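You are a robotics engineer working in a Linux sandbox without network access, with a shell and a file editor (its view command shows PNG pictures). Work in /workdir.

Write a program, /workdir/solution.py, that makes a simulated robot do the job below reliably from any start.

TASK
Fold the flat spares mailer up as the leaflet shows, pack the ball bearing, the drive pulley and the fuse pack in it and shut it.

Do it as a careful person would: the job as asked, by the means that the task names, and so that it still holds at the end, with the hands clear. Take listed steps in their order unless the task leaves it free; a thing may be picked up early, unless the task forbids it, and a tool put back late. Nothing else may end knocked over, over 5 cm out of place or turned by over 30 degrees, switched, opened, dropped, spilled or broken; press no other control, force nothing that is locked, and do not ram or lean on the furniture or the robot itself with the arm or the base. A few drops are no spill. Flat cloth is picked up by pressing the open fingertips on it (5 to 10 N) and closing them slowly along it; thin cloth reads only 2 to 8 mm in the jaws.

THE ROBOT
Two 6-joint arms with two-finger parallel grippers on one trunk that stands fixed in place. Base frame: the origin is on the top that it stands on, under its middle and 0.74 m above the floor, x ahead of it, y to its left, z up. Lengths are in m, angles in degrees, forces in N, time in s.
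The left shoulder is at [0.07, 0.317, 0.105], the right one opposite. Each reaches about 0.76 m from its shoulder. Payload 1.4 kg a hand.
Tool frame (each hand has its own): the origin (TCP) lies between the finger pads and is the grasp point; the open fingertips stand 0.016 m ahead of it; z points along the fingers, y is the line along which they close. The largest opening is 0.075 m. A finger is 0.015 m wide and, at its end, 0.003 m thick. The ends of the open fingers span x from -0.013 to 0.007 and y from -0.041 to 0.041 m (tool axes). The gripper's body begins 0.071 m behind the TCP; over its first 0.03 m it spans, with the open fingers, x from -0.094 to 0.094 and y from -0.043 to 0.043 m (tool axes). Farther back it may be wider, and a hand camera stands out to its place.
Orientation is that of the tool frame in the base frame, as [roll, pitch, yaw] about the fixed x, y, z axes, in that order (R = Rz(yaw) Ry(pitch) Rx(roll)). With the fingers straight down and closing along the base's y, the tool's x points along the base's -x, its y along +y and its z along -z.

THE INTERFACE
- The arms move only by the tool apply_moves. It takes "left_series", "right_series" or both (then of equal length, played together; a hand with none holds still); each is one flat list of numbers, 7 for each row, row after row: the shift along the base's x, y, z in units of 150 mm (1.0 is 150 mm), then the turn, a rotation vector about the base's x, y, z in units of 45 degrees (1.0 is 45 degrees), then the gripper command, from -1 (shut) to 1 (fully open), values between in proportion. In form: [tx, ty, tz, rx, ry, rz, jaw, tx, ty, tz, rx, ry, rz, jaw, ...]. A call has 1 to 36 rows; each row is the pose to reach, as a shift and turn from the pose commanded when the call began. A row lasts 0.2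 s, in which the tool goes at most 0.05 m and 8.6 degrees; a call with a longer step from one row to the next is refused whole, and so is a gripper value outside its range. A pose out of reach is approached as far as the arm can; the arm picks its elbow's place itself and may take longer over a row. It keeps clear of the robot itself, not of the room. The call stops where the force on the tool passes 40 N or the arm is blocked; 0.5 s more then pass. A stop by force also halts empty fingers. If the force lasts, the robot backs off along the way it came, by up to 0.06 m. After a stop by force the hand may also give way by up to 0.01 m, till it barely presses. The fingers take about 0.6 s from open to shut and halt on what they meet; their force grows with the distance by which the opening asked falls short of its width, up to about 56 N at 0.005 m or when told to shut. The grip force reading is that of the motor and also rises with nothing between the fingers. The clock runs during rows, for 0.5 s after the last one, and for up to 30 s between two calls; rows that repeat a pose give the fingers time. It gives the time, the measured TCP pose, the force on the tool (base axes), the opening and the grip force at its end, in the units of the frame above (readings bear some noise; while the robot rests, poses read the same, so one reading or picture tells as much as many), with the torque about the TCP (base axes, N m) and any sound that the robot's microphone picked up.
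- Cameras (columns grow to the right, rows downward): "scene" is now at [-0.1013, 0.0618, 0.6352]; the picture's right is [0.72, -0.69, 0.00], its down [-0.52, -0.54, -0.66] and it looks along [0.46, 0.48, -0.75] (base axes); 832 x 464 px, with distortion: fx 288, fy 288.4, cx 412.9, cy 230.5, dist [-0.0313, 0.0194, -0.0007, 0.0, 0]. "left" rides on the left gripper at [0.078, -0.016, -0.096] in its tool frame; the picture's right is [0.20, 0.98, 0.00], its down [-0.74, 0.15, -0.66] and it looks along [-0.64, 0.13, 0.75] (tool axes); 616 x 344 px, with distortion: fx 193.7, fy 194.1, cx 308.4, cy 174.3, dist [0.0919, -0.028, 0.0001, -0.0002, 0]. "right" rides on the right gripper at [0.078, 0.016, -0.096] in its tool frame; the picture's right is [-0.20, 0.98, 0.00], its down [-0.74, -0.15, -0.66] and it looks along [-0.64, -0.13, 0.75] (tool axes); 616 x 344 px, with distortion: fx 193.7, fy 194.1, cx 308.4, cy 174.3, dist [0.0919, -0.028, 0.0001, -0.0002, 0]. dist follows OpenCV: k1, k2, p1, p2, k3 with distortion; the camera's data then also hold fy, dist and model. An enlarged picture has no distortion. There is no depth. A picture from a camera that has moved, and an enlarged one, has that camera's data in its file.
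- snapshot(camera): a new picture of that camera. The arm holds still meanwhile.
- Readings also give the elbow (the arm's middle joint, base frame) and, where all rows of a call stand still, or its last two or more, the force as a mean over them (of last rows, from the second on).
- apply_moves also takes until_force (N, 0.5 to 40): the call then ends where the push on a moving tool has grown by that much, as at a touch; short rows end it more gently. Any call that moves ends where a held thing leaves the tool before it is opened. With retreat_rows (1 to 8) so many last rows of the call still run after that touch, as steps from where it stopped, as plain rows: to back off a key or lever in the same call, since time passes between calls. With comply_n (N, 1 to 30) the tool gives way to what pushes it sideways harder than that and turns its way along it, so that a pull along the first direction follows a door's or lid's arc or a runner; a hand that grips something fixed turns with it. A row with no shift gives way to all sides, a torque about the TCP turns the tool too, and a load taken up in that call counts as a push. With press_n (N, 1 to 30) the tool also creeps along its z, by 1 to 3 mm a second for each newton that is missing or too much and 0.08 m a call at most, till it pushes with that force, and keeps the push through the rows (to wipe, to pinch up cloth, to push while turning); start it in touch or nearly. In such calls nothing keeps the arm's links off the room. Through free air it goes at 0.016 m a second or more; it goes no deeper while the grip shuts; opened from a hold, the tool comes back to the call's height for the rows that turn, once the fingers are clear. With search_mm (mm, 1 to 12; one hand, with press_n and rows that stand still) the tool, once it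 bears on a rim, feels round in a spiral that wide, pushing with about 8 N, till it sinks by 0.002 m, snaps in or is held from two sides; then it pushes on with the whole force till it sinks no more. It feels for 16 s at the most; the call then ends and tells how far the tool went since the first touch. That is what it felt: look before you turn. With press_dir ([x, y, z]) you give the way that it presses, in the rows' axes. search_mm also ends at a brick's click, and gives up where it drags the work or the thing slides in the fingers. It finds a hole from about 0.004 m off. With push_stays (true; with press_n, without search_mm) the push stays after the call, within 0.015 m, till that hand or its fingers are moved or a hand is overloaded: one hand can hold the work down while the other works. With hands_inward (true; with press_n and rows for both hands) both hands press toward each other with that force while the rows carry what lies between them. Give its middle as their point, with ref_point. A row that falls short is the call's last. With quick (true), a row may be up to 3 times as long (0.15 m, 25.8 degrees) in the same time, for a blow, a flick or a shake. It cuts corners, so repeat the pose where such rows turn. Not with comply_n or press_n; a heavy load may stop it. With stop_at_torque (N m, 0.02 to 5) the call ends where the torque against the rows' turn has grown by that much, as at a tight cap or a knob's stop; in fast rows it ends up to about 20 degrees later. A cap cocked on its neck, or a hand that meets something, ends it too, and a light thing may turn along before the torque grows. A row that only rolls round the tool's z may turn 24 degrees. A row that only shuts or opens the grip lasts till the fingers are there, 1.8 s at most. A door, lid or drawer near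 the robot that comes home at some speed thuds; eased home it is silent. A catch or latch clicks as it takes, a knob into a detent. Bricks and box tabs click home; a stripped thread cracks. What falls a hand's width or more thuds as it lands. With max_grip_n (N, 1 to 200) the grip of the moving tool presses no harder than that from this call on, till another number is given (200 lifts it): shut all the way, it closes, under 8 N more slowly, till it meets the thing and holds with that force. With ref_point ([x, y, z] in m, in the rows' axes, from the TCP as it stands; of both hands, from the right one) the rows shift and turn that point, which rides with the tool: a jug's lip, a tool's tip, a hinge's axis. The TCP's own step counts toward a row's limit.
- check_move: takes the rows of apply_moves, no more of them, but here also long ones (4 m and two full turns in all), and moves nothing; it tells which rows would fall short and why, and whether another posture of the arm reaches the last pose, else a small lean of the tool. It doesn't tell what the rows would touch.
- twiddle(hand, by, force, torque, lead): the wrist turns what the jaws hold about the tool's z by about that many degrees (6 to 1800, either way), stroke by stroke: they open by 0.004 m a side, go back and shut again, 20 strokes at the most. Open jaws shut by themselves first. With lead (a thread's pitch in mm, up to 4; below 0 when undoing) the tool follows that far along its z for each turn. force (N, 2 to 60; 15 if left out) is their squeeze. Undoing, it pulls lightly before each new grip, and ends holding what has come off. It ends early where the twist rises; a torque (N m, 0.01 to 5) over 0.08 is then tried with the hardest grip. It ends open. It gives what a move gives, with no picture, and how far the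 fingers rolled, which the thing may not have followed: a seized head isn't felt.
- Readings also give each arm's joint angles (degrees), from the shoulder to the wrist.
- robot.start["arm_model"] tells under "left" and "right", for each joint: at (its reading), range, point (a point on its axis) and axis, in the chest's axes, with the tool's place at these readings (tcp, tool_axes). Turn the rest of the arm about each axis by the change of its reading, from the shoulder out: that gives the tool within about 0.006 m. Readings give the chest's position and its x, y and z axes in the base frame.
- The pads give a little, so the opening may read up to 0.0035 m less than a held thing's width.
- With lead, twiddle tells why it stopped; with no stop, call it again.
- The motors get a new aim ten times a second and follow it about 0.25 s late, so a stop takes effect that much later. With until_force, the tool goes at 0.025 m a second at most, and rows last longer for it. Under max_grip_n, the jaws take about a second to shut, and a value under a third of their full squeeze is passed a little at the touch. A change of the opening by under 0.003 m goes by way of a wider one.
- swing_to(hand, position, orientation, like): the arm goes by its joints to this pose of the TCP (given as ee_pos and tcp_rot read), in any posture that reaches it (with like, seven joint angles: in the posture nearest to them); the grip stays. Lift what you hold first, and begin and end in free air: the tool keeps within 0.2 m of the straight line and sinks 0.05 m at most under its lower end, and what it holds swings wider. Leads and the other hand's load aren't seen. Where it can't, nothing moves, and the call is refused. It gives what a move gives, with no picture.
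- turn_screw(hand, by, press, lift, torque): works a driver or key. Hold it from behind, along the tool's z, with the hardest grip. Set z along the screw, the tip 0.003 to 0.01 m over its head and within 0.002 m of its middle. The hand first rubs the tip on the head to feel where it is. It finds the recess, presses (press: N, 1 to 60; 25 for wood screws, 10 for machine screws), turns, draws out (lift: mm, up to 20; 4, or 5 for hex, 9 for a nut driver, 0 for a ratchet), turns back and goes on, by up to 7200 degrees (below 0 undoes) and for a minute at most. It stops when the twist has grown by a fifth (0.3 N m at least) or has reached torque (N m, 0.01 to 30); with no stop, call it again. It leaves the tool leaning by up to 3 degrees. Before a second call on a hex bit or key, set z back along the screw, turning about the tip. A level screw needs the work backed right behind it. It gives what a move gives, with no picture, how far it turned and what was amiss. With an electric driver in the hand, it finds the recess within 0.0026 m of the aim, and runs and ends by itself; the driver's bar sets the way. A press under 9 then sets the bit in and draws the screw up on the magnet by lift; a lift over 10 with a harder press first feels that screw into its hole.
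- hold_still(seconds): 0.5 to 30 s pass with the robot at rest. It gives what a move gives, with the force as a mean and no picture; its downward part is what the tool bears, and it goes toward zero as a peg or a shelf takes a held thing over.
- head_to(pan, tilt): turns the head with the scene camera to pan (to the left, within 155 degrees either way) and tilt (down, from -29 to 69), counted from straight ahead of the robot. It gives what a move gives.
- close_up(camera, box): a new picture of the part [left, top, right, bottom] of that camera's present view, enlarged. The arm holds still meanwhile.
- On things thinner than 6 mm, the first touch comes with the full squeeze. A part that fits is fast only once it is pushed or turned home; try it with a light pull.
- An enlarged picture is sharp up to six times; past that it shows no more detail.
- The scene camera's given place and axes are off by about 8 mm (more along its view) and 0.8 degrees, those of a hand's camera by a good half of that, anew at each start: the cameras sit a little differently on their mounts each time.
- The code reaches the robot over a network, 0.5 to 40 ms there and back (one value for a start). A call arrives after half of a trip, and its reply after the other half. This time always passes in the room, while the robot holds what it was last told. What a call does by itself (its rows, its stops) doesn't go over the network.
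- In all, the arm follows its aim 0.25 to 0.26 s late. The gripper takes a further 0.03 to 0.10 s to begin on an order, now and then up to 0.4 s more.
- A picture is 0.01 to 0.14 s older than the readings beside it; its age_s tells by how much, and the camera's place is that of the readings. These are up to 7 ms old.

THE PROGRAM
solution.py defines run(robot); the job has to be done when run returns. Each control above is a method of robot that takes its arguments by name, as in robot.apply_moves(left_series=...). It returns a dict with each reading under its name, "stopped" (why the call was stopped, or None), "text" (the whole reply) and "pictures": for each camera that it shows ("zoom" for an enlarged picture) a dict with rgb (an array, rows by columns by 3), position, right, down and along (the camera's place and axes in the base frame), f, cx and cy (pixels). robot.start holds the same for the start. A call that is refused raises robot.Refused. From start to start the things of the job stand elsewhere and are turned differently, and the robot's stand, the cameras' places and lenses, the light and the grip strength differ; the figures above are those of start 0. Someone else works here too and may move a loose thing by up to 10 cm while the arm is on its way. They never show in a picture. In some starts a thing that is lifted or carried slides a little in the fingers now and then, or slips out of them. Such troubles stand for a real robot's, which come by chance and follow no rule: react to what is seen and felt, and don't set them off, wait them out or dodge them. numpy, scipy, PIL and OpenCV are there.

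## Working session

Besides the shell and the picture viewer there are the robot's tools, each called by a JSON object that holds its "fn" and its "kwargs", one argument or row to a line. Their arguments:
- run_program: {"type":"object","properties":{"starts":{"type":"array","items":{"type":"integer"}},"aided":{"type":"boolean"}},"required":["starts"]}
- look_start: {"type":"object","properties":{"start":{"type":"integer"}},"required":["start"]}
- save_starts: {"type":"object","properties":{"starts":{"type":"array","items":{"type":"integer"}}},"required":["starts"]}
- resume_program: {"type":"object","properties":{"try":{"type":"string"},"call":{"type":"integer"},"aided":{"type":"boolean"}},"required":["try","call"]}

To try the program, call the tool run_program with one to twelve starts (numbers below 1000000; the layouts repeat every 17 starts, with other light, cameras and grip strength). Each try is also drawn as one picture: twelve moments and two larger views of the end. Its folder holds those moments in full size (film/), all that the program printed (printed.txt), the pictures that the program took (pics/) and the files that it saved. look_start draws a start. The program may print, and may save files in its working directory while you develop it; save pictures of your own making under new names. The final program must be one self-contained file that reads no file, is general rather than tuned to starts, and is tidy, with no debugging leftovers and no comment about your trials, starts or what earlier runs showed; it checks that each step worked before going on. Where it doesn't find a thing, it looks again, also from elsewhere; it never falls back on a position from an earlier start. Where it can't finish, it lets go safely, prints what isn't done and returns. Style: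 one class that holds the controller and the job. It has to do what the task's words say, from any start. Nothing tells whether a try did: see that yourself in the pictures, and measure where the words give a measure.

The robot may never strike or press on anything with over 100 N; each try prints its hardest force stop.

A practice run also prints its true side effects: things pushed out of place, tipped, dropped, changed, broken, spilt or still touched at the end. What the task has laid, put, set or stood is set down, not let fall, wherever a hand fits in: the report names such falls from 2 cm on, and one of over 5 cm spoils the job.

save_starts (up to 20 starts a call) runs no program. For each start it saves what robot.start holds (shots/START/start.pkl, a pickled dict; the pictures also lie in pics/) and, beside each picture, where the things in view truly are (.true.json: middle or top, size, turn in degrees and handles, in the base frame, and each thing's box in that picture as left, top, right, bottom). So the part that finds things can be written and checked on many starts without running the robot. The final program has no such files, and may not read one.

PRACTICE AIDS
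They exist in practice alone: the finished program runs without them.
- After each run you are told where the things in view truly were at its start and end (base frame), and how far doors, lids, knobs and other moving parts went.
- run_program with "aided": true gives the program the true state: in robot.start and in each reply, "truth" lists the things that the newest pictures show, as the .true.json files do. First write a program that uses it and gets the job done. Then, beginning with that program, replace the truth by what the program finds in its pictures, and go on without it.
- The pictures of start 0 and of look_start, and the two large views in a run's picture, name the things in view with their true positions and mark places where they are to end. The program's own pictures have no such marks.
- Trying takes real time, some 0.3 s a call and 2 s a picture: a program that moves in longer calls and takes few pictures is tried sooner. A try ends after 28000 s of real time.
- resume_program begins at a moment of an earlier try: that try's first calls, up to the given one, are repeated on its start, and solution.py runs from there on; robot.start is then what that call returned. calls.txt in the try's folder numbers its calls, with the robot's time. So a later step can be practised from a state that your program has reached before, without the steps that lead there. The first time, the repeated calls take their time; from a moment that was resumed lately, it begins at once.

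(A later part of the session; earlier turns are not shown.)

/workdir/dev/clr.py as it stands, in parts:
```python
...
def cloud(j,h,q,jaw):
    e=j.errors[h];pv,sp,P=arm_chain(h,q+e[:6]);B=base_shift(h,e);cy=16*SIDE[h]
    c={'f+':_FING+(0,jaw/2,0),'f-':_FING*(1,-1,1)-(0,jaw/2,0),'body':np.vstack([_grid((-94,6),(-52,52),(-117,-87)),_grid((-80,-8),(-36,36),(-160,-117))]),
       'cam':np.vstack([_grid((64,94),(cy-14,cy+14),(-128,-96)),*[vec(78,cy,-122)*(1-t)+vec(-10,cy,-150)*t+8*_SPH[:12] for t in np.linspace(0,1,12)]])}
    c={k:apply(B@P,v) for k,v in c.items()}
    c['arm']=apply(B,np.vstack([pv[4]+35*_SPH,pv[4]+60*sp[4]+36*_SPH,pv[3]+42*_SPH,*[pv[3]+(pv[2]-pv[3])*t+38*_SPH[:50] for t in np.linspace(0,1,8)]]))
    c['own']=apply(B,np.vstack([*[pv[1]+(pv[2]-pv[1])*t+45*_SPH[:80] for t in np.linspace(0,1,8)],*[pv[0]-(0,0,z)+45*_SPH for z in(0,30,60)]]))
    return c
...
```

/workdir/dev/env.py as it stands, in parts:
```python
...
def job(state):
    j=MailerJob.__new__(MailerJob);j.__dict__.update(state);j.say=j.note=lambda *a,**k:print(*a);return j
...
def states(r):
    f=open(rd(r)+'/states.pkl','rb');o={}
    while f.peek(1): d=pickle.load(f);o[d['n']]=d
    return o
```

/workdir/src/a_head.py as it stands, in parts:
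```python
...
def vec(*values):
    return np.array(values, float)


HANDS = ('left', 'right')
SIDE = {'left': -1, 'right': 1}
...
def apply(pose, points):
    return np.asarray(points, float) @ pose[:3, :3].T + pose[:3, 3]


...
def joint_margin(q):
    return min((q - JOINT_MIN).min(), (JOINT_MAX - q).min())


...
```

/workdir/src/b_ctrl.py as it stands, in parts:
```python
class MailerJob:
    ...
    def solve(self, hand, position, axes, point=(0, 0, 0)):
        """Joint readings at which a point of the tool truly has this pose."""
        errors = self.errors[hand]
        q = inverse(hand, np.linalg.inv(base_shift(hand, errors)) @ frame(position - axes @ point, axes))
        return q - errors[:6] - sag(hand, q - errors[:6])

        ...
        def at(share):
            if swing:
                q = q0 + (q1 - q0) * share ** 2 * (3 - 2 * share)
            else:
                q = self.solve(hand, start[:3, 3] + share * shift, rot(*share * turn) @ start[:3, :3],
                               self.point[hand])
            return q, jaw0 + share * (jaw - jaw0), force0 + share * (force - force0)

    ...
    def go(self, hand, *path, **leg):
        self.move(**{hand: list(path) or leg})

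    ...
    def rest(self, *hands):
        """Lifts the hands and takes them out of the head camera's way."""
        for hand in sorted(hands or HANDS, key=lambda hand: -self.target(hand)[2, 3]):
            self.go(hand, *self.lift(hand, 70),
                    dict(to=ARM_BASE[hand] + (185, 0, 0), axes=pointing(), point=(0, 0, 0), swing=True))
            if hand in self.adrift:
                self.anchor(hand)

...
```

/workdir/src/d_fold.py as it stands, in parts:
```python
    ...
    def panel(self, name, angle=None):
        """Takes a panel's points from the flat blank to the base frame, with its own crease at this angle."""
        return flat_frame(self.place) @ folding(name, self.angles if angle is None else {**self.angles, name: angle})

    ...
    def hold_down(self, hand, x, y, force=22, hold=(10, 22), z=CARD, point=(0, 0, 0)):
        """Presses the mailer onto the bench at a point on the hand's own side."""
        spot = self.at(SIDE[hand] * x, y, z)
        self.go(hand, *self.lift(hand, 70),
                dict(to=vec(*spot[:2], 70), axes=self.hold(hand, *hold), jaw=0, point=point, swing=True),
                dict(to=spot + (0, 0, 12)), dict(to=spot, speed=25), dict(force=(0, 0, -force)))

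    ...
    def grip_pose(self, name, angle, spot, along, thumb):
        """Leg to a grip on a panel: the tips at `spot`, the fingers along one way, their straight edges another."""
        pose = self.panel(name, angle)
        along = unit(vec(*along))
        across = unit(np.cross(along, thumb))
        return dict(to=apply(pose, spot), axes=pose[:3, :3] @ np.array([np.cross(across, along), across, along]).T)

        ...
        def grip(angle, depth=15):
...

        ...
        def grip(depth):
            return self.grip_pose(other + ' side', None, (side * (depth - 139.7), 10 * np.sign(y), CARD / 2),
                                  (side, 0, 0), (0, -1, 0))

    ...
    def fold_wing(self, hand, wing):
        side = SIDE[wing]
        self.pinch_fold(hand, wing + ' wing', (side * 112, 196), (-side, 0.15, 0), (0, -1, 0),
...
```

```bash
cd /workdir && cat src/c_blank.py src/d_fold.py; cat dev/x.py dev/hook.py dev/mk.py
```

```text
    # ------------------------------------------------------------ the flat blank

    def at(self, x, y, z):
        """A point of the box frame in the base frame."""
        return apply(flat_frame(self.place), (x, y, z))

    def toward(self, x, y, z):
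        return rot(z=self.place[2]) @ vec(x, y, z)

    def hold(self, hand, turn=0.0, lean=0.0, toward=90.0, tilt=0.0):
        """Tool axes against the box: headings count from the lid's side round to the other hand's.

        `tilt` then swings the fingers toward the lid.
        """
        side = SIDE[hand]
        return rot(z=self.place[2]) @ rot(x=tilt) @ rot(z=90) @ pointing(side * turn, lean, side * toward)

    def drag_blank(self):
        """Slides and turns the blank under the fingertips to the work spot."""
        for _ in range(10):
            if not self.locate_blank():
                raise Failed('the blank is not to be seen')
            middle = apply(flat_frame(self.place), BLANK_MIDDLE)
            shift = apply(flat_frame(WORK_SPOT), BLANK_MIDDLE) - middle
            turn = wrap(WORK_SPOT[2] - self.place[2])
            self.say('drag', shift, turn)  # DEV
            if norm(shift) < 12 and abs(turn) < 4:
                return
            turn /= np.ceil(abs(turn) / 72 + 1e-6)
            tracks = self.drag_tracks(middle, shift, turn) if norm(shift) < 90 else {}
            if len(tracks) < 2:
                tracks = self.drag_tracks(middle, shift, 0)
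            self.drag_along(tracks)
            self.rest()
        raise Failed('the blank would not come to the work spot')

    def drag_tracks(self, middle, shift, turn):
        """For each hand that can follow it, the track of a spot on its side of the blank."""
        centre = min((self.at(0, y, CARD) for y in range(-55, 60, 10)), key=lambda p: abs(p[0] - 270))
        tracks = {}
        for hand in HANDS:
            spot = centre + rot(z=-turn / 2) @ vec(0, -100 * SIDE[hand], 0)
            track = [middle + share * shift + rot(z=share * turn) @ (spot - middle) for share in np.linspace(0, 1, 7)]
            axes = pointing(20 * SIDE[hand], 15, 75 * SIDE[hand])
            if all(joint_margin(self.solve(hand, p, axes)) > 8 and 140 < norm((p - ARM_BASE[hand])[:2]) < 480
                   for p in track):
                tracks[hand] = track, axes
        if not tracks:
            raise Failed('the blank is out of reach')
        return tracks

    def drag_along(self, tracks):
        self.move(**{hand: dict(to=track[0] + (0, 0, 55), axes=axes, swing=True)
                     for hand, (track, axes) in tracks.items()})
        if not all([self.sight_blank(hand) for hand in tracks]):
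            return
        paths = {}
        for hand, (track, _) in tracks.items():
            pulls = [2.8 * unit(b - a) + (0, 0, -5) for a, b in zip(track, track[1:])]
            paths[hand] = [dict(to=track[0] + (0, 0, 12), jaw=0, swing=True), dict(to=track[0], speed=25),
                           dict(force=(0, 0, -5), rows=2), dict(force=pulls[0])]
            paths[hand] += [dict(to=p, force=pull) for p, pull in zip(track[1:], pulls)] + [dict(rows=2)]
        self.move(**paths)
        for _ in range(3):
            behind = {hand: (track[-1] - self.tip(hand)) * (1, 1, 0) for hand, (track, _) in tracks.items()}
            if max(map(norm, behind.values())) < 4:
                break
            self.move(**{hand: dict(to=self.target(hand)[:3, 3] + gap.clip(-15, 15)) for hand, gap in behind.items()})
        self.move(**{hand: dict(to=self.tip(hand), force=(0, 0, -3)) for hand in tracks})

    def calibrate(self):
        """Learns both arms' errors by looking at the blank from poses like those of the work."""
        self.sightings = {hand: [] for hand in HANDS}
        for x, y, z, *hold in CALIBRATION_POSES:
            self.move(**{hand: dict(to=self.at(SIDE[hand] * x, y, z), axes=self.hold(hand, *hold), jaw=0, swing=True)
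                         for hand in HANDS})
            self.settle(*HANDS, within=9)
            for hand in HANDS:
                self.sight_blank(hand)
        if min(len(self.sightings[hand]) for hand in HANDS) < 5:
            raise Failed('the hand cameras do not make out the blank')


    # ------------------------------------------------------------ folding

    def panel(self, name, angle=None):
        """Takes a panel's points from the flat blank to the base frame, with its own crease at this angle."""
        return flat_frame(self.place) @ folding(name, self.angles if angle is None else {**self.angles, name: angle})

    def wait(self, seconds):
        self.call('hold_still', seconds=seconds)

    def hold_down(self, hand, x, y, force=22, hold=(10, 22), z=CARD, point=(0, 0, 0)):
        """Presses the mailer onto the bench at a point on the hand's own side."""
        spot = self.at(SIDE[hand] * x, y, z)
        self.go(hand, *self.lift(hand, 70),
                dict(to=vec(*spot[:2], 70), axes=self.hold(hand, *hold), jaw=0, point=point, swing=True),
                dict(to=spot + (0, 0, 12)), dict(to=spot, speed=25), dict(force=(0, 0, -force)))

    def hold_wall(self, hand, y=-15, force=10):
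        """Holds the mailer down by a finger laid across the top of a side, clear of the other hand's work."""
        self.hold_down(hand, 92, y, force, hold=(0, 63), z=50, point=(0, -6 * SIDE[hand], -14))

    def pry_side(self, hand):
        """Lifts a side by the friction on its cut edge till it keeps a gap to the bench."""
        side, name = SIDE[hand], hand + ' side'
        self.hold_down(OTHER[hand], 78, 0, 21)
        self.go(hand, to=self.at(side * 147, 0, 14), axes=self.hold(hand, 0, 5), point=(0, -39 * side, 0),
                jaw=OPEN, swing=True)
        self.settle(hand)
        self.go(hand, dict(to=self.at(side * 144, 0, -0.5), speed=20), dict(rows=2))
        self.move(**{hand: dict(to=self.at(side * 141, 0, 0), force=self.toward(-14 * side, 0, -2)),
                     OTHER[hand]: dict(force=self.toward(9 * side, 0, -21))})
        self.say('in', h=HANDS)  # DEV
        path = []
        for angle in range(0, 29, 4):
            pose = self.panel(name, angle)
            path.append(dict(to=apply(pose, (side * 141, 0, 0.5)), axes=self.hold(hand, 0, 5 - angle / 4),
                             force=pose[:3, :3] @ (-14 * side, 0, min(5, 0.4 * angle)), speed=20))
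        self.go(hand, *path)
        self.say('pried', h=hand)  # DEV
        self.wait(6)
        self.say('held', h=hand)  # DEV
        self.move(**{hand: [dict(force=(0, 0, 0)), dict(to=self.at(side * 152, 0, 22))],
                     OTHER[hand]: dict(force=self.toward(2 * side, 0, -21))})

    def raise_side(self, hand):
        side, name = SIDE[hand], hand + ' side'
        self.hold_down(OTHER[hand], 35, 0, 22)
        self.say('rests')  # DEV
        self.go(hand, to=self.at(side * 152, 0, 12), axes=self.hold(hand, 0, 58), swing=True)
        self.settle(hand)
        self.go(hand, dict(to=self.at(side * 146, 0, 1), speed=20), dict(to=self.at(side * 125, 0, 1), speed=20))
        self.say('under', h=hand)  # DEV

        def push(angle, force):
            pose = self.panel(name, angle)
            return dict(to=apply(pose, (side * 126, 0, -0.4)), force=pose[:3, 2] * force)

        self.go(hand, *[push(angle, 5 if angle < 60 else 3.5) for angle in range(15, 136, 10)])
        self.wait(10)
        self.say('over', h=hand)  # DEV
        self.go(hand, *[push(angle, 0) for angle in range(135, 50, -20)])
        self.angles[name] = 78.0
        self.rest()

    def grip_pose(self, name, angle, spot, along, thumb):
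        """Leg to a grip on a panel: the tips at `spot`, the fingers along one way, their straight edges another."""
        pose = self.panel(name, angle)
        along = unit(vec(*along))
        across = unit(np.cross(along, thumb))
        return dict(to=apply(pose, spot), axes=pose[:3, :3] @ np.array([np.cross(across, along), across, along]).T)

    def fold_ear(self, hand, end, most=158, seconds=10):
        side, name = SIDE[hand], f'{hand} {"front" if end < 0 else "back"} ear'

        def grip(angle, depth=15):
            return self.grip_pose(name, angle, (side * (138.1 - depth), end * 100, CARD / 2), (-side, 0, 0), (0, -end, 0))

        first = max(12, self.angles[name])
        self.go(hand, **grip(first, -20), jaw=50, point=(0, 0, 0), swing=True)
        self.go(hand, grip(first), dict(jaw=0, rows=5))
        self.say('pinched', h=hand)  # DEV
        self.go(hand, *[grip(angle) for angle in np.linspace(first, most, 13)[1:]])
        self.wait(seconds)
        self.say('over', h=hand)  # DEV
        self.angles[name] = 0.6 * most
        self.go(hand, *[grip(angle) for angle in np.linspace(most, self.angles[name], 7)[1:]],
                dict(jaw=20, rows=3), grip(self.angles[name], -25))

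    def front_pose(self, wall, roll):
        """Takes the inner wall's points to the base frame, for the front wall's angle and the roll over it."""
        return flat_frame(self.place) @ folding('inner', dict(front=wall, top=roll / 2, inner=roll / 2))

    def slip_under(self, hand, x, y, **finger):
        """Lays a finger under a flat panel at x, y while the other hand lifts that end of the mailer."""
        side, other = SIDE[hand], OTHER[hand]

        def grip(depth):
            return self.grip_pose(other + ' side', None, (side * (depth - 139.7), 10 * np.sign(y), CARD / 2),
                                  (side, 0, 0), (0, -1, 0))

        raised = dict(to=grip(24)['to'] + (0, 0, 34), axes=rot(*self.toward(7 * np.sign(y), 0, 0)) @ grip(24)['axes'])
        self.move(**{other: dict(**grip(-25), jaw=50, point=(0, 0, 0), swing=True),
                     hand: dict(to=self.at(side * (x + 44), y, 40), swing=True, **finger)})
        self.move(**{other: [grip(24), dict(jaw=0, rows=5), raised], hand: dict(to=self.at(side * (x + 44), y, 6))})
        self.say('lifted', h=HANDS)  # DEV
        self.go(hand, to=self.at(side * x, y, 5), speed=40)
        self.go(other, {**grip(24), 'speed': 30}, dict(jaw=25, rows=3), grip(-25))
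        self.say('down', h=HANDS)  # DEV

    def raise_front(self, hand, most=72):
        """Raises the front wall on one finger, then pinches the inner wall and breaks its crease."""
        side = SIDE[hand]
        self.hold_down(OTHER[hand], 40, 18, 20, hold=(90, 35, 90, -12))

        def push(wall):
            pose = self.front_pose(wall, 12)
            return dict(to=apply(pose, (side * 64, -144, min(-1, wall / 4 - 15))), force=3 * pose[:3, 2],
                        axes=self.hold(hand, 165 - wall * 5 / 6, 52 - wall / 6))

        def grip(wall, roll, force=0, depth=26):
            self.angles.update(front=wall, top=min(12, roll / 2))
            leg = self.grip_pose('inner', roll - self.angles['top'], (side * 60, depth - 168.4, CARD / 2),
                                 (-0.7 * side, 1, 0), (side, 0, 0))
            return dict(leg, force=-force * self.panel('front')[:3, 2])

        self.go(hand, *[push(wall) for wall in range(10, 81, 10)],
                dict(grip(85, 0), point=(0, 0, 0), jaw=10), dict(jaw=0, rows=4))
        self.say('pinched', h=hand)  # DEV
        self.go(hand, *[grip(85 - roll / 2, roll, min(5, roll / 10)) for roll in np.linspace(0, most, 6)[1:]])
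        self.wait(3)
        self.say('over', h=hand)  # DEV
        self.go(hand, grip(48, most / 2), dict(jaw=25, rows=3), grip(48, most / 2, depth=-15))
        self.say('free', h=hand)  # DEV

    def roll_front(self, hand):
        """Sweeps the inner wall over the ears with the far finger and squeezes its tabs home."""
        def fingers(near, far, z, push=0, press=0):
            return dict(to=self.at(SIDE[hand] * 50, (near + far) / 2, z), jaw=far - near, speed=40,
                        axes=self.hold(hand, 90, 33), force=self.toward(0, push, -press))

        self.go(hand, *self.lift(hand, 105), dict(fingers(-134, -130, 105), swing=True), fingers(-134, -130, 68))
        self.trace(hand, 'base', fingers(-102, -98, 80, 2), fingers(-80, -64, 78, 2, 2), fingers(-81, -44, 68, 2, 6),
                   fingers(-80, -38, 54, 0, 10), fingers(-78, -37, 42, 0, 10), fingers(-73, -37, 28, 0, 8),
                   fingers(-72, -40, 12, 0, 4), fingers(-71, -49, 10), fingers(-66, -66, 10), dict(rows=5))
        self.say('squeezed', h=hand)  # DEV

    def fork(self, hand, x, y, wall):
        """Leg that carries the lid at this angle of the back wall on the lower of the open fingers."""
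        pose = self.panel('back', wall)
        return dict(to=apply(pose, (SIDE[hand] * x, y, min(-1, (wall - 90) / 5.5))), force=wall / 45 * pose[:3, 2],
                    axes=self.hold(hand, wall, 55), jaw=OPEN, point=(0, -39 * SIDE[hand], 0))

    def raise_back(self, hand):
        self.trace(hand, 'back', *[self.fork(hand, 102, 194, wall) for wall in range(15, 96, 16)])
        self.wait(8)
        self.go(hand, *[dict(self.fork(hand, 102, 194, wall), force=(0, 0, 0)) for wall in (80, 65, 50, 42)],
                dict(self.fork(hand, 140, 194, 42), force=(0, 0, 0)))
        self.angles['back'] = 50.0

    def pinch_fold(self, hand, name, spot, along, thumb, first, most, seconds, last=None):
        """Pinches a panel at `spot`, bends it too far, and lets go where it stays."""
        def grip(angle, out=0):
            return self.grip_pose(name, angle, vec(*spot, CARD / 2) - out * unit(vec(*along)), along, thumb)

        rest = 0.59 * most
        last = max(rest, first)
        self.go(hand, **grip(first, 38), jaw=55, point=(0, 0, 0), swing=True)
        self.go(hand, grip(first), dict(jaw=0, rows=5))
        self.say('pinched', h=hand)  # DEV
        self.go(hand, *[grip(angle) for angle in np.linspace(first, most, 13)[1:]])
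        self.wait(seconds)
        self.say('over', h=hand)  # DEV
        self.go(hand, *[grip(angle) for angle in np.linspace(most, last, 7)[1:]], dict(jaw=20, rows=3), grip(last, 38))
        self.angles[name] = rest

    def fold_wing(self, hand, wing):
        side = SIDE[wing]
        self.pinch_fold(hand, wing + ' wing', (side * 112, 196), (-side, 0.15, 0), (0, -1, 0),
                        *((24, 118, 5) if hand == wing else (90, 152, 12)))


def main(s):
    s.WATCH=('back','lid','right wing');R='right'
    s.hold_down(R,80,100,10,hold=(90,40));s.fold_ear(L,1);s.rest();s.true();s.say()
    s.slip_under(R,102,194,axes=s.hold(R,0,55),jaw=OPEN,point=(0,-39,0));s.true()
    s.hold_wall(L,-5,15);s.true();s.say()
    s.raise_back(R);s.true();s.say()
    s.fold_wing(R,R);s.rest();s.pic(y1=250);s.true();s.say()
    s.hold_wall(R);s.fold_wing(L,L);s.true();s.say()
    s.fold_wing(L,R);s.go(L,to=s.at(-90,110,150),axes=s.hold(L,0,35,0),swing=True);s.rest();s.true();s.say()
    s.hold_wall(L);s.go(R,to=s.at(90,100,150),axes=s.hold(R,0,35,0),swing=True);s.fold_wing(R,L);s.true();s.say()


import pickle,json,base64,zlib,time,traceback
np.set_printoptions(precision=1,suppress=True,linewidth=200)
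W=dict;L,R_='left','right'
class Dev(MailerJob):
    def __init__(s,robot):
        s.n=0;s.T={};super().__init__(robot)
        if STATE:
            d=pickle.loads(zlib.decompress(base64.b64decode(STATE)));s.__dict__.update(d)
            if s.overview: s.overview['rgb']=np.zeros((464,832,3),np.float32)
        s.tr(robot.start)
    def tr(s,r):
        for t in r.get('truth') or []: s.T[t['name'].replace('flat spares mailer ','')]=t
    def call(s,c,**k):
        r=super().call(c,**k);s.n+=1;s.tr(r)
        if c=='apply_moves':
            for l in r['text'].split('\n'):
                if not l.startswith(('clock','left_','right_','chest','head','left joints','right joints','stops so far')): s.out(f'  >>{s.n} '+l[:200])
        with open('log.jsonl','a') as f: f.write(json.dumps({'n':s.n,'c':c,'r':{k:v for k,v in r.items() if k not in('pictures','text','truth')},'T':s.T,**{k:{h:list(v) for h,v in getattr(s,k).items()} for k in('aim','command','way','force')}})+'\n')
        return r
    def out(s,l):
        if not QUIET: print(l)
        with open('say.txt','a') as f: f.write(l+'\n')
    def note(s,*a):
        with open('say.txt','a') as f: f.write(f'  ({s.n}) '+' '.join(' '.join(f'{x:.1f}' if isinstance(x,float) else str(x) for x in a).split())+'\n')
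    def look(s,camera,box=None):
        v=super().look(camera,box)
        cv2.imwrite(f'v{s.n:03d}.png',v['rgb'][...,::-1].astype(np.uint8))
        pickle.dump({**v,'rgb':None,'camera':camera,'state':s.state()},open(f'v{s.n:03d}.pkl','wb'));return v
    def state(s):
        d={k:v for k,v in s.__dict__.items() if k!='robot'};d['reading']={k:v for k,v in s.reading.items() if k not in('pictures','text','truth','arm_model')}
        if s.overview: d['overview']={**s.overview,'rgb':None}
        return d
    NAMES={'front':'front wall','top':'wall top','inner':'inner wall','back':'back wall','flap':'lid flap','left wing':'left lid wing','right wing':'right lid wing'}
    def tang(s): return {k:s.T[s.NAMES.get(k,k)]['now'] for k in CREASES}
    def traw(s):
        a=s.tang();P=np.array([apply(folding(k,a),(c[1],c[2],1.6)) for k,c in CREASES.items()]);Q=1e3*np.array([s.T[s.NAMES.get(k,k)]['pivot'] for k in CREASES])
        i=[0,1,2,3,4,5,6,7];m=s.T['flat spares mailer']
        return least_squares(lambda x:(apply(flat_frame(x),P[i])-Q[i])[:,:2].ravel(),[m['centre'][0]*1e3,m['centre'][1]*1e3,m['yaw']],loss='cauchy').x
    def tie(s): s.link=flat_frame(s.place)@np.linalg.inv(flat_frame(s.traw()))
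    def tplace(s):
        f=s.link@flat_frame(s.traw());return vec(f[0,3],f[1,3],heading(f[:,0]))
    def true(s): s.place=s.tplace();s.angles=s.tang()
    def trace(s,h,name,*path):
        o=''
        for l in path:
            try: s.go(h,l)
            except Failed: s.say(o);raise
            p=s.box(s.tip(h));F=rot(z=-s.place[2])@s.reading[h+"_force"];a=s.tang();q=apply(np.linalg.inv(flat_frame(s.tplace())@folding(name,a)),s.tip(h))
            o+=f'{q[0]:.0f},{q[1]:.1f},{q[2]:.1f} F{F[0]:.0f},{F[1]:.0f},{F[2]:.0f} '+'/'.join(f'{a[k]:.0f}' for k in (s.WATCH or [name]))+' ;'+str(s.n)+' '
        s.say(o)
    WATCH=()
    def track(s,h,miss,extra):
        I=lambda v:','.join(f'{x:.0f}' for x in rot(z=-s.place[2])@v)
        o=f'{s.n}: e{I(miss)} F{I(s.force[h])} '+('/'.join(f'{s.tang()[k]:.0f}' for k in s.WATCH) if s.T else '')
        s.out(o) if s.WATCH else s.note(o)
    def box(s,p): return apply(np.linalg.inv(flat_frame(s.place)),p)
    def pic(s,m=150,y0=-150,y1=150,z=60): return s.look_at([s.at(x,y,zz) for x in(-m,m) for y in(y0,y1) for zz in(0,z)])
    def say(s,*a,h=()):
        o=f'[{s.n}] '+' '.join(f'{x:.1f}' if isinstance(x,float) else str(x) for x in a)
        for k in ([h] if isinstance(h,str) else h): o+=f' {k[0]}:{s.box(s.tip(k))} F{np.round(rot(z=-s.place[2])@s.reading[k+"_force"]).astype(int)} o{s.opening(k):.0f}'
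        m=s.T.get('flat spares mailer')
        if m: o+=f' | {m["centre"][0]*1e3:.0f},{m["centre"][1]*1e3:.0f},{m["centre"][2]*1e3:.0f},{m["yaw"]:.0f},{m["tilt"]} '+' '.join(''.join(w[0] for w in k.split())+f'={t["now"]:.0f}' for k,t in sorted(s.T.items()) if 'now' in t and abs(t['now']-getattr(s,'was',{}).get(k,0))>0.7)
        s.was={k:(t['now'] if abs(t['now']-getattr(s,'was',{}).get(k,0))>0.7 else getattr(s,'was',{}).get(k,0)) for k,t in s.T.items() if 'now' in t}
        s.out(' '.join(o.split()).replace('[ ','[').replace(' ]',']'))
        with open('states.pkl','ab') as f: pickle.dump(s.state(),f)
def run(robot):
    s=Dev(robot)
    try: main(s)
    except Failed as e: s.say('FAILED',str(e)[:150],h=HANDS if s.place is not None else ());print('FAILED',s.n,str(e)[:100])
    s.say('end t=',s.reading['clock'])
import sys,glob,pickle,zlib,base64,os
# mk.py exp.py [run call]
s=''.join(open(f).read() for f in sorted(glob.glob('/workdir/src/[a-y]_*.py')));st=None
if len(sys.argv)>2:
    f=open(glob.glob(f'/workdir/runs/{sys.argv[2]}*')[0]+'/states.pkl','rb')
    while f.peek(1):
        d=pickle.load(f)
        if d['n']==int(sys.argv[3]): st=base64.b64encode(zlib.compress(pickle.dumps(d))).decode()
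    assert st
open('/workdir/solution.py','w').write(s+open('/workdir/dev/hook.py').read()+open(sys.argv[1]).read()+f'\nQUIET={bool(os.environ.get("Q"))}\nSTATE={st!r}\n')
```

```bash
cd /workdir && cat dev/dry.py dev/clr.py dev/env.py dev/tr.py; sed -n 328,334p src/a_head.py; sed -n 1,12p src/b_ctrl.py; ls runs | tail -8
```

```text
# dry.py x.py run call : kinematic dry run with clearances
exec(open('/workdir/dev/env.py').read());exec(open('/workdir/dev/clr.py').read());W=dict;L='left'
class Dry(MailerJob):
    def __init__(s,st): s.trim={h:np.zeros((2,6)) for h in HANDS};s.__dict__.update(st);s.rows={h:[] for h in HANDS};s.t=0
    def call(s,c,**k): s.t+=k.get('seconds',0)
    def settle(s,*a,**k): s.t+=2
    def joints(s,h): return s.aim[h]
    def tip(s,h): return s.target(h)[:3,3]+.01
    def opening(s,h): return max(2,s.jaw[h])
    def lead(s,h):
        s.rows[h].append((s.aim[h],s.jaw[h]));return super().lead(h)
    def send(s,rows):
        n=max(map(len,s.rows.values()));s.t+=.2*n+.5
        w=clearance(s,[{h:s.rows[h][i] if s.rows[h] else (s.aim[h],s.jaw[h]) for h in HANDS} for i in list(range(0,n,2))+[n-1]])
        for h in rows:
            q=min((q for q,_ in rows[h]),key=joint_margin);s.command[h]=rows[h][-1][0]
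            if joint_margin(q)<8: w[h+' q']=q.round()
        f=sys._getframe()
        while f.f_code.co_name in('send','move','go'): f=f.f_back
        old=getattr(s,'old',{});s.old=dict(w);w={k:v for k,v in w.items() if k not in old or ' q' in k or v<old[k]-2}
        if w: print(f.f_code.co_name,str({h[0]:s.box(s.target(h)[:3,3]).round().tolist() for h in rows}).replace('.0','').replace(' ',''),*[f'{k}={v}' for k,v in w.items()])
        s.rows={h:[] for h in HANDS}
    def box(s,p): return apply(np.linalg.inv(flat_frame(s.place)),p)
    def say(s,*a,**k): pass
    note=pic=true=tie=track=say
    def trace(s,h,n,*p): s.go(h,*p)
exec(open(sys.argv[1]).read());s=Dry(states(sys.argv[2])[int(sys.argv[3])])
if len(sys.argv)>4: s.place=vec(*eval(sys.argv[4]))
main(s);print('dry time',round(s.t))

from scipy.spatial import cKDTree
def _grid(x,y,z,n=8):
    g=np.stack(np.meshgrid(*[np.linspace(a,b,max(2,int(abs(b-a)/n)+1)) for a,b in(x,y,z)]),-1).reshape(-1,3)
    return g[np.isin(g[:,0],x)|np.isin(g[:,1],y)|np.isin(g[:,2],z)]
_SPH=unit(np.random.RandomState(0).randn(150,3))
_FING=np.array([(x,y,-d) for d in np.arange(0,88,3.) for x in np.linspace(-4-min(d,75),6,int(min(d,75)/4)+3) for y in(0,2+.29*d)])
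def cloud(j,h,q,jaw):
    e=j.errors[h];pv,sp,P=arm_chain(h,q+e[:6]);B=base_shift(h,e);cy=16*SIDE[h]
    c={'f+':_FING+(0,jaw/2,0),'f-':_FING*(1,-1,1)-(0,jaw/2,0),'body':np.vstack([_grid((-94,6),(-52,52),(-117,-87)),_grid((-80,-8),(-36,36),(-160,-117))]),
       'cam':np.vstack([_grid((64,94),(cy-14,cy+14),(-128,-96)),*[vec(78,cy,-122)*(1-t)+vec(-10,cy,-150)*t+8*_SPH[:12] for t in np.linspace(0,1,12)]])}
    c={k:apply(B@P,v) for k,v in c.items()}
    c['arm']=apply(B,np.vstack([pv[4]+35*_SPH,pv[4]+60*sp[4]+36*_SPH,pv[3]+42*_SPH,*[pv[3]+(pv[2]-pv[3])*t+38*_SPH[:50] for t in np.linspace(0,1,8)]]))
    c['own']=apply(B,np.vstack([*[pv[1]+(pv[2]-pv[1])*t+45*_SPH[:80] for t in np.linspace(0,1,8)],*[pv[0]-(0,0,z)+45*_SPH for z in(0,30,60)]]))
    return c
def _fill(p):
    p=np.array(p,np.float32);g=np.stack(np.meshgrid(*[np.arange(a,b,4.) for a,b in zip(p.min(0),p.max(0))]),-1).reshape(-1,2)
    g=np.vstack([g[[cv2.pointPolygonTest(p,tuple(map(float,x)),False)>=0 for x in g]],along_polygon(p,3)[0]]);return np.c_[g,np.full(len(g),1.6)]
_PAN={k:_fill(p) for k,p in PANELS.items() if k!='base'}
def clearance(j,rows,lim=18):
    worst={};TP={k:cKDTree(np.vstack([apply(flat_frame(j.place)@folding(k,{**j.angles,**a}),p) for a in getattr(j,'SWEEP',[{}])])) for k,p in _PAN.items()}
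    def put(k,d):
        if d<worst.get(k,lim): worst[k]=round(float(d))
    for row in rows:
        c={h:cloud(j,h,*row[h]) for h in HANDS}
        for a,A in c['left'].items():
            t=cKDTree(A)
            for b,Bb in c['right'].items(): put(f'L{a}-R{b}',t.query(Bb,distance_upper_bound=lim)[0].min())
        for h in HANDS:
            t=cKDTree(c[h]['own'])
            for a in('body','cam','arm','f+','f-'):
                if a[0]!='f': put(f'{h[0]}{a}-bench',c[h][a][:,2].min()+8)
                if a!='arm': put(f'{h[0]}{a}-own',t.query(c[h][a],distance_upper_bound=lim)[0].min())
                for k,tp in TP.items():
                    d=tp.query(c[h][a],distance_upper_bound=8)[0].min()
                    if d<(3 if a[0]=='f' else 8): put(f'{h[0]}{a[0]}:'+''.join(w[0] for w in k.split()) if ' ' in k else f'{h[0]}{a[0]}:{k}',d)
                put(f'{h[0]}{a}-mast',norm(c[h][a][:,:2]).min()-40)
    return worst
import pickle,json,time,sys,glob
exec(''.join(open(f).read() for f in sorted(glob.glob('/workdir/src/[a-y]_*.py'))))
np.set_printoptions(precision=1,suppress=True,linewidth=200)
def rd(r): return glob.glob(f'/workdir/runs/{r}*')[0]
def log(r): return [json.loads(l) for l in open(rd(r)+'/log.jsonl')]
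def job(state):
    j=MailerJob.__new__(MailerJob);j.__dict__.update(state);j.say=j.note=lambda *a,**k:print(*a);return j
def view(r,n):
    v=pickle.load(open(rd(r)+f'/v{n:03d}.pkl','rb'));v['rgb']=cv2.imread(rd(r)+f'/v{n:03d}.png')[...,::-1].astype(np.float32);return v,job(v['state'])
def states(r):
    f=open(rd(r)+'/states.pkl','rb');o={}
    while f.peek(1): d=pickle.load(f);o[d['n']]=d
    return o
exec(open('/workdir/dev/env.py').read())
# tr.py run from to : per call forces and tips
r=sys.argv[1];st=states(r);j=job(st[min(st,key=lambda n:abs(n-int(sys.argv[3])))])
for l in log(r):
    if int(sys.argv[2])<=l['n']<=int(sys.argv[3]) and 'left_force' in l['r']:
        m=l['T'].get('flat spares mailer',{})
        j.reading=l['r']
        for k in('aim','command','way','force'): setattr(j,k,{h:vec(*v) for h,v in l[k].items()})
        B=lambda p:apply(np.linalg.inv(flat_frame(j.place)),p)
        print(l['n'],l['r']['clock'],*[f"{h[0]} aim{B(j.target(h)[:3,3])} tip{B(j.tip(h))} F{np.round(rot(z=-j.place[2])@l['r'][h+'_force']).astype(int)} q{j.joints(h).round().astype(int)} c{j.command[h].round().astype(int)}" for h in (sys.argv[4:] or HANDS)])
        rows, columns = np.nonzero(labels == np.bincount(labels[0])[1:].argmax() + 1)
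        end = rows > rows.max() - 8
        if 100 < rows.max() < 295 and np.ptp(columns[end]) < 30:
            found.append((corner, pixels[rows.max(), int(round(columns[end].mean()))]))
    return found


class MailerJob:
    """The robot's controller and the job."""

    def __init__(self, robot):
        self.robot = robot
        self.reading = robot.start
        self.errors = {hand: np.zeros(len(ERROR_SPREAD)) for hand in HANDS}
        self.sightings = {hand: [] for hand in HANDS}
        self.fingertips = {hand: [] for hand in HANDS}
        self.lag = {hand: JOINT_LAG.copy() for hand in HANDS}
        self.trim = {hand: np.zeros((2, 6)) for hand in HANDS}
        self.jaw = {hand: OPEN for hand in HANDS}
043_start4
044_start4
045_start4
046_start4
047_start4
048_start4
049_start4
050_start4
```

```bash
cd /workdir && python3 dev/dry.py dev/x.py 050 252; ls runs/050_start4 runs/048_start4
```

```text
hold_down {'r':[80,100,3]} rf:back=1
fold_ear {'l':[-58,67,34]} lf:lbe=1
fold_ear {'l':[-79,34,33]} left q=[-44.   2. 119.  54.  -3. 110.]
slip_under {'l':[-92,10,60],'r':[146,194,6]} lf:ls=1
slip_under {'l':[-93,10,75]} lf:ls=1
pinch_fold {'r':[110,143,105]} rf:rw=1
hold_down {'r':[92,-15,50]} rf:rs=2
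pinch_fold {'l':[-110,143,105]} lf:lw=0
pinch_fold {'l':[87,99,135]} Lf--Rbody=10 Lcam-Rf+=15 Lcam-Rbody=12
pinch_fold {'l':[87,131,115]} Lf--Rbody=6 Lcam-Rf+=2 Lbody-Rbody=15 Lcam-Rf-=14 lf:rw=1
pinch_fold {'l':[65,142,106]} lb:lid=7
pinch_fold {'l':[87,99,135]} Lbody-Rbody=15 Lcam-Rf-=14 Lcam-Rbody=12 Lf--Rbody=15 lf:rw=1
hold_down {'l':[-92,-15,50]} lf:ls=2
pinch_fold {'r':[-87,99,135]} Lf--Rcam=16 Lbody-Rf+=11 Lbody-Rcam=13
pinch_fold {'r':[-87,131,115]} Lf--Rcam=1 Lbody-Rf+=7 Lf+-Rcam=15 Lbody-Rbody=17 rf:lw=1
pinch_fold {'r':[-65,142,106]} rb:lid=8
pinch_fold {'r':[-87,99,135]} Lf--Rcam=1 Lf+-Rcam=15 Lbody-Rbody=17 Lbody-Rcam=13 Lbody-Rf+=16 rf:lw=1
dry time 190
runs/048_start4:
calls.txt
film
film.png
log.jsonl
pics
printed.txt
say.txt
solution.py
states.pkl
v244.pkl
v244.png
v270.pkl
v270.png

runs/050_start4:
calls.txt
film
film.png
log.jsonl
pics
printed.txt
say.txt
solution.py
states.pkl
v278.pkl
v278.png
```

```bash
cd /workdir && cat > dev/t.py <<'E'
def main(s):
    R='right'
    s.angles['back']=50.;s.angles['right wing']=65.
    import itertools
    for y,hold,pt in [(-50,(0,63),(0,-6,-14)),(-50,(-25,63,65),(0,-6,-14)),(-40,(-30,63,60),(0,-6,-14))]:
        print('--',y,hold)
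        s.rest()
        s.hold_down(R,92,y,10,hold=hold,z=50,point=pt)
        s.go(L,to=s.at(-90,110,150),axes=s.hold(L,0,35,0),swing=True)
        s.fold_wing(L,R);s.go(L,to=s.at(-90,110,150),axes=s.hold(L,0,35,0),swing=True)
        s.rest()
        s.hold_down(L,92,y,10,hold=hold,z=50,point=vec(*pt)*(1,-1,1))
        s.go(R,to=s.at(90,110,150),axes=s.hold(R,0,35,0),swing=True)
        s.fold_wing(R,L);s.go(R,to=s.at(90,110,150),axes=s.hold(R,0,35,0),swing=True)
E
python3 dev/dry.py dev/t.py 050 252
```

```text
-- -50 (0, 63)
hold_down {'r':[92,-50,50]} rf:inner=1 rf:rs=2
pinch_fold {'l':[87,99,135]} Lcam-Rf+=10 Lcam-Rbody=12
pinch_fold {'l':[87,131,115]} Lcam-Rf+=1 Lf--Rbody=18 Lcam-Rf-=13 lf:rw=0
pinch_fold {'l':[65,142,106]} lb:lid=7
pinch_fold {'l':[87,99,135]} Lcam-Rf-=13 Lcam-Rbody=12 lf:rw=1
hold_down {'l':[-92,-50,50]} lf:inner=1 lf:ls=2
pinch_fold {'r':[-87,99,135]} Lf--Rcam=12 Lbody-Rcam=13
pinch_fold {'r':[-87,131,115]} Lf--Rcam=0 Lf+-Rcam=15
pinch_fold {'r':[-65,142,106]} rb:lid=8
pinch_fold {'r':[-87,99,135]} Lf--Rcam=0 Lf+-Rcam=15 Lbody-Rcam=13
-- -50 (-25, 63, 65)
hold_down {'r':[92,-50,50]} rf:inner=1 rf:rs=2 right q=[ 31. -11. 169. -20.  29.  71.]
pinch_fold {'l':[87,99,135]} Lcam-Rf+=17 Lcam-Rbody=14
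pinch_fold {'l':[87,131,115]} Lcam-Rf+=13 lf:rw=1
pinch_fold {'l':[65,142,106]} lb:lid=7
pinch_fold {'l':[87,99,135]} Lcam-Rf+=13 Lcam-Rbody=14
rest {'r':[340,-32,105]} right q=[ 31. -12. 168. -24.  31.  72.]
hold_down {'l':[-92,-50,50]} lf:inner=1 lf:ls=2 left q=[ -8. -43. 176.   6. -43. -56.]
pinch_fold {'r':[-87,99,135]} Lf--Rcam=18 Lbody-Rcam=14
pinch_fold {'r':[-87,131,115]} Lf--Rcam=14 rf:lw=1
pinch_fold {'r':[-65,142,106]} rb:lid=8
pinch_fold {'r':[-87,99,135]} Lf--Rcam=14 Lbody-Rcam=14
-- -40 (-30, 63, 60)
rest {'l':[-259,-2,105]} left q=[ -8. -44. 175.   2. -45. -58.]
hold_down {'r':[92,-40,50]} rf:inner=0 rf:rs=3 right q=[ 32. -11. 170. -21.  24.  75.]
pinch_fold {'l':[87,99,135]} Lcam-Rf+=15 Lcam-Rbody=10
pinch_fold {'l':[87,131,115]} Lcam-Rf+=12 lf:rw=1
pinch_fold {'l':[65,142,106]} lb:lid=7
pinch_fold {'l':[87,99,135]} Lcam-Rf+=12 Lcam-Rbody=10
rest {'r':[340,-32,105]} right q=[ 32. -12. 168. -26.  26.  76.]
hold_down {'l':[-92,-40,50]} lf:inner=1 lf:ls=2 left q=[-10. -45. 178.   4. -38. -62.]
pinch_fold {'r':[-87,99,135]} Lf--Rcam=16 Lbody-Rcam=10
pinch_fold {'r':[-87,131,115]} Lf--Rcam=13 rf:lw=1
pinch_fold {'r':[-65,142,106]} rb:lid=8
pinch_fold {'r':[-87,99,135]} Lf--Rcam=13 Lbody-Rcam=10
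dry time 234
```

```bash
cd /workdir && sed -i 's/for y,hold,pt in .*/for y,hold,pt in [(-15,(0,76),(0,-6,-14)),(-40,(0,76),(0,-6,-14)),(-30,(-12,74,78),(0,-6,-14))]:/' dev/t.py && python3 dev/dry.py dev/t.py 050 252
```

```text
-- -15 (0, 76)
hold_down {'r':[92,-15,50]} rf:rs=2
pinch_fold {'l':[87,131,115]} Lcam-Rf+=6 lf:rw=0
pinch_fold {'l':[65,142,106]} lb:lid=7
pinch_fold {'l':[87,99,135]} Lcam-Rf+=6 lf:rw=1
hold_down {'l':[-92,-15,50]} lf:ls=2
pinch_fold {'r':[-87,131,115]} Lf--Rcam=7
pinch_fold {'r':[-65,142,106]} rb:lid=8
pinch_fold {'r':[-87,99,135]} Lf--Rcam=7
-- -40 (0, 76)
hold_down {'r':[92,-40,50]} rf:inner=1 rf:rs=2
pinch_fold {'l':[87,131,115]} Lcam-Rf+=6 lf:rw=1
pinch_fold {'l':[65,142,106]} lb:lid=7
pinch_fold {'l':[87,99,135]} Lcam-Rf+=6
hold_down {'l':[-92,-40,50]} lf:inner=1 lf:ls=2
pinch_fold {'r':[-87,131,115]} Lf--Rcam=7 rf:lw=1
pinch_fold {'r':[-65,142,106]} rb:lid=8
pinch_fold {'r':[-87,99,135]} Lf--Rcam=7
-- -30 (-12, 74, 78)
hold_down {'r':[92,-30,50]} rf:inner=1 rf:rs=2
pinch_fold {'l':[87,131,115]} Lcam-Rf+=8 lf:rw=1
pinch_fold {'l':[65,142,106]} lb:lid=7
pinch_fold {'l':[87,99,135]} Lcam-Rf+=8
hold_down {'l':[-92,-30,50]} lf:inner=1 lf:ls=2 left q=[ -0. -11. 170. -18. -63. -42.]
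pinch_fold {'r':[-87,131,115]} Lf--Rcam=9 rf:lw=1
pinch_fold {'r':[-65,142,106]} rb:lid=8
pinch_fold {'r':[-87,99,135]} Lf--Rcam=9
dry time 240
```

```bash
cd /workdir && cat > dev/t1.py <<'E'
exec(open('/workdir/dev/env.py').read());exec(open('/workdir/dev/clr.py').read())
j=job(states('050')[252]);j.errors={h:np.zeros(18) for h in HANDS}
for place in [(265,40,-90),(265,0,-90)]:
  j.place=vec(*place);print(place)
  for back in (50,):
    j.angles['back']=back
    for hand,wing,rng in [('left','right',(70,90,120,152,165)),('right','left',(70,90,120,152,165)),('right','right',(10,24,60,118,130,150)),('left','left',(10,24,60,118,130,150))]:
      side=SIDE[wing]
      for th in(-1,1):
        for g in(-0.6,-0.3,0,0.15,0.4,0.8):
            ms=[]
            for a in rng:
                l=j.grip_pose(wing+' wing',a,(side*112,196,1.6),(-side,g,0),(0,th,0));ms.append(int(joint_margin(j.solve(hand,l['to'],l['axes']))))
            if sorted(ms)[2]>3: print(back,hand,wing,th,g,ms)
E
python3 dev/t1.py
```

```text
(265, 40, -90)
50 left right -1 -0.6 [-32, 2, 36, 44, 32]
50 left right -1 -0.3 [-28, 26, 59, 45, 30]
50 left right -1 0 [2, 47, 58, 48, 33]
50 left right -1 0.15 [14, 40, 49, 40, 27]
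50 left right -1 0.4 [14, 29, 38, 14, -2]
50 left right -1 0.8 [4, 22, 12, -18, -30]
50 right left -1 -0.6 [-32, -18, 27, 46, 36]
50 right left -1 -0.3 [-29, -11, 55, 52, 37]
50 right left -1 0 [-25, 34, 74, 59, 43]
50 right left -1 0.15 [-22, 37, 65, 44, 30]
50 right left -1 0.4 [-16, 26, 54, 19, 5]
50 right right -1 0 [14, 31, 46, 10, -51, -72]
50 right right -1 0.15 [16, 33, 36, 18, -21, -78]
50 left left -1 -0.3 [11, 26, 56, 13, -7, -62]
50 left left -1 0 [4, 19, 40, 29, 3, -69]
50 left left -1 0.15 [5, 19, 31, 25, 8, -56]
(265, 0, -90)
50 left right -1 -0.6 [-32, -19, 33, 46, 34]
50 left right -1 -0.3 [-29, 17, 58, 49, 33]
50 left right -1 0 [-24, 43, 65, 53, 39]
50 left right -1 0.15 [-21, 38, 57, 43, 28]
50 left right -1 0.4 [13, 27, 45, 17, 1]
50 right left -1 -0.6 [-32, -19, 33, 46, 34]
50 right left -1 -0.3 [-29, 17, 58, 49, 33]
50 right left -1 0 [-24, 43, 65, 53, 39]
50 right left -1 0.15 [-21, 38, 57, 43, 28]
50 right left -1 0.4 [13, 27, 45, 17, 1]
50 right right -1 -0.3 [16, 28, 58, 5, -20, -63]
50 right right -1 0 [8, 25, 42, 20, -8, -71]
50 right right -1 0.15 [11, 26, 33, 24, -5, -77]
50 left left -1 -0.3 [16, 28, 58, 5, -20, -63]
50 left left -1 0 [8, 25, 42, 20, -8, -71]
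50 left left -1 0.15 [11, 26, 33, 24, -5, -77]
```

```bash
cd /workdir && cat > dev/t1.py <<'E'
exec(open('/workdir/dev/env.py').read());exec(open('/workdir/dev/clr.py').read())
j=job(states('050')[252]);j.errors={h:np.zeros(18) for h in HANDS}
for place in [(265,20,-90)]:
  j.place=vec(*place);print(place)
  for back in (50,70):
    j.angles['back']=back
    for hand in HANDS:
      side=SIDE[hand]
      for a in(0,10):
        for g in(-0.6,-0.3,0,0.2):
            ms=[]
            for x in (130,87,45):
                l=j.grip_pose(hand+' wing',a,(side*112,196,1.6),(-side,g,0),(0,-1,0));q=j.solve(hand,apply(j.panel('lid'),(side*x,190,10)),l['axes']);ms.append(int(joint_margin(q)))
                if x==130: q0=q.round().astype(int)
            c=cloud(j,hand,q,30)
            print(back,hand,a,g,ms,q0,'lowest',int(min(c[k][:,2].min() for k in('cam','body','arm'))))
E
python3 dev/t1.py
```

```text
(265, 20, -90)
50 left 0 -0.6 [-22, -12, -2] [ -2  50  57 110 -61  87] lowest 79
50 left 0 -0.3 [-18, 0, 10] [  2  47  71 107 -72  94] lowest 54
50 left 0 0 [-136, 0, 6] [   5   53   81 -224  -85  140] lowest 30
50 left 0 0.2 [-72, -42, -24] [   6   54  114 -161  -81 -122] lowest 12
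50 left 10 -0.6 [-2, 7, 18] [ -3  39  70  91 -59  67] lowest 93
50 left 10 -0.3 [13, 16, 18] [  1  32  87  75 -71  63] lowest 67
50 left 10 0 [4, 9, 15] [  5  19 116  20 -83  26] lowest 41
50 left 10 0.2 [-6, 2, 5] [  6  29 139 -94 -81 -54] lowest 24
50 right 0 -0.6 [-13, -2, 8] [  7  48  59 102  64 -77] lowest 79
50 right 0 -0.3 [-2, 10, 11] [  4  42  76  90  76 -78] lowest 55
50 right 0 0 [0, 5, 11] [  1  29 128 -67  89  40] lowest 30
50 right 0 0.2 [-43, -25, -14] [   0   47  126 -132   78   88] lowest 12
50 right 10 -0.6 [6, 17, 27] [  8  37  73  81  60 -56] lowest 93
50 right 10 -0.3 [16, 18, 20] [  5  27  94  56  71 -45] lowest 68
50 right 10 0 [9, 15, 21] [  2  16 127 -20  79   6] lowest 41
50 right 10 0.2 [1, 5, 8] [  1  27 140 -86  74  47] lowest 24
70 left 0 -0.6 [4, 16, 26] [ -3  23  89  84 -60  85] lowest 91
70 left 0 -0.3 [2, 13, 14] [  2  25  95  86 -73  96] lowest 61
70 left 0 0 [-140, 0, 7] [   6   41   98 -229  -84  160] lowest 31
70 left 0 0.2 [-94, -63, -38] [   7   49  118 -182  -79 -126] lowest 9
70 left 10 -0.6 [21, 30, 33] [ -3  13  99  66 -58  65] lowest 98
70 left 10 -0.3 [16, 19, 23] [  2  10 111  54 -71  64] lowest 68
70 left 10 0 [2, 10, 18] [  6   3 136  -7 -85  23] lowest 37
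70 left 10 0.2 [-50, -24, -12] [   7   34  144 -139  -80  -69] lowest 16
70 right 0 -0.6 [15, 26, 28] [  9  20  91  72  61 -72] lowest 91
70 right 0 -0.3 [13, 14, 17] [  5  19 102  63  75 -73] lowest 62
70 right 0 0 [0, 6, 14] [  1  16 140 -66  89  20] lowest 32
70 right 0 0.2 [-65, -39, -24] [   0   44  132 -153   78   88] lowest 10
70 right 10 -0.6 [30, 32, 35] [ 10  11 102  55  57 -53] lowest 98
70 right 10 -0.3 [18, 22, 27] [  6   5 117  32  69 -43] lowest 69
70 right 10 0 [9, 17, 25] [  2   5 143 -42  78   3] lowest 38
70 right 10 0.2 [-25, -13, -6] [   1   26  150 -113   74   46] lowest 16
```

```bash
cd /workdir && python3 - <<'E'
s=open('src/d_fold.py').read()
s=s.replace("hold=(0, 63), z=50","hold=(0, 74), z=50").replace("(-side, 0.15, 0), (0, -1, 0),","(-side, 0.1 if hand == wing else -0.05, 0), (0, -1, 0),").replace("(90, 152, 12)","(98, 160, 10)").replace("grip(first, 38), jaw=55,","grip(first, 38), jaw=70,").replace("dict(jaw=20, rows=3), grip(last, 38)","dict(jaw=30, rows=3), grip(last, 38)")
open('src/d_fold.py','w').write(s)
E
python3 dev/dry.py dev/x.py 050 252
```

```text
hold_down {'r':[80,100,3]} rf:back=1
fold_ear {'l':[-58,67,34]} lf:lbe=1
fold_ear {'l':[-79,34,33]} left q=[-44.   2. 119.  54.  -3. 110.]
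slip_under {'l':[-92,10,60],'r':[146,194,6]} lf:ls=1
slip_under {'l':[-93,10,75]} lf:ls=1
pinch_fold {'r':[110,143,105]} rf:rw=1
hold_down {'r':[92,-15,50]} rf:rs=2
pinch_fold {'l':[-110,143,105]} lf:lw=1
pinch_fold {'l':[83,132,115]} lf:rw=1
pinch_fold {'l':[64,144,104]} lb:lid=1 lb:flap=1 lb:lw=0
pinch_fold {'l':[78,104,140]} lf:rw=1
hold_down {'l':[-92,-15,50]} lf:ls=2
pinch_fold {'r':[-83,132,115]} rf:lw=1
pinch_fold {'r':[-64,144,104]} rb:lid=2 rb:flap=1 rb:rw=3
pinch_fold {'r':[-78,104,140]} rf:lw=1
dry time 188
```

```bash
cd /workdir && sed -i 's/(98, 160, 10)/(98, 153, 10)/' src/d_fold.py && python3 dev/mk.py dev/x.py 050 252
```

```text
(no output)
```

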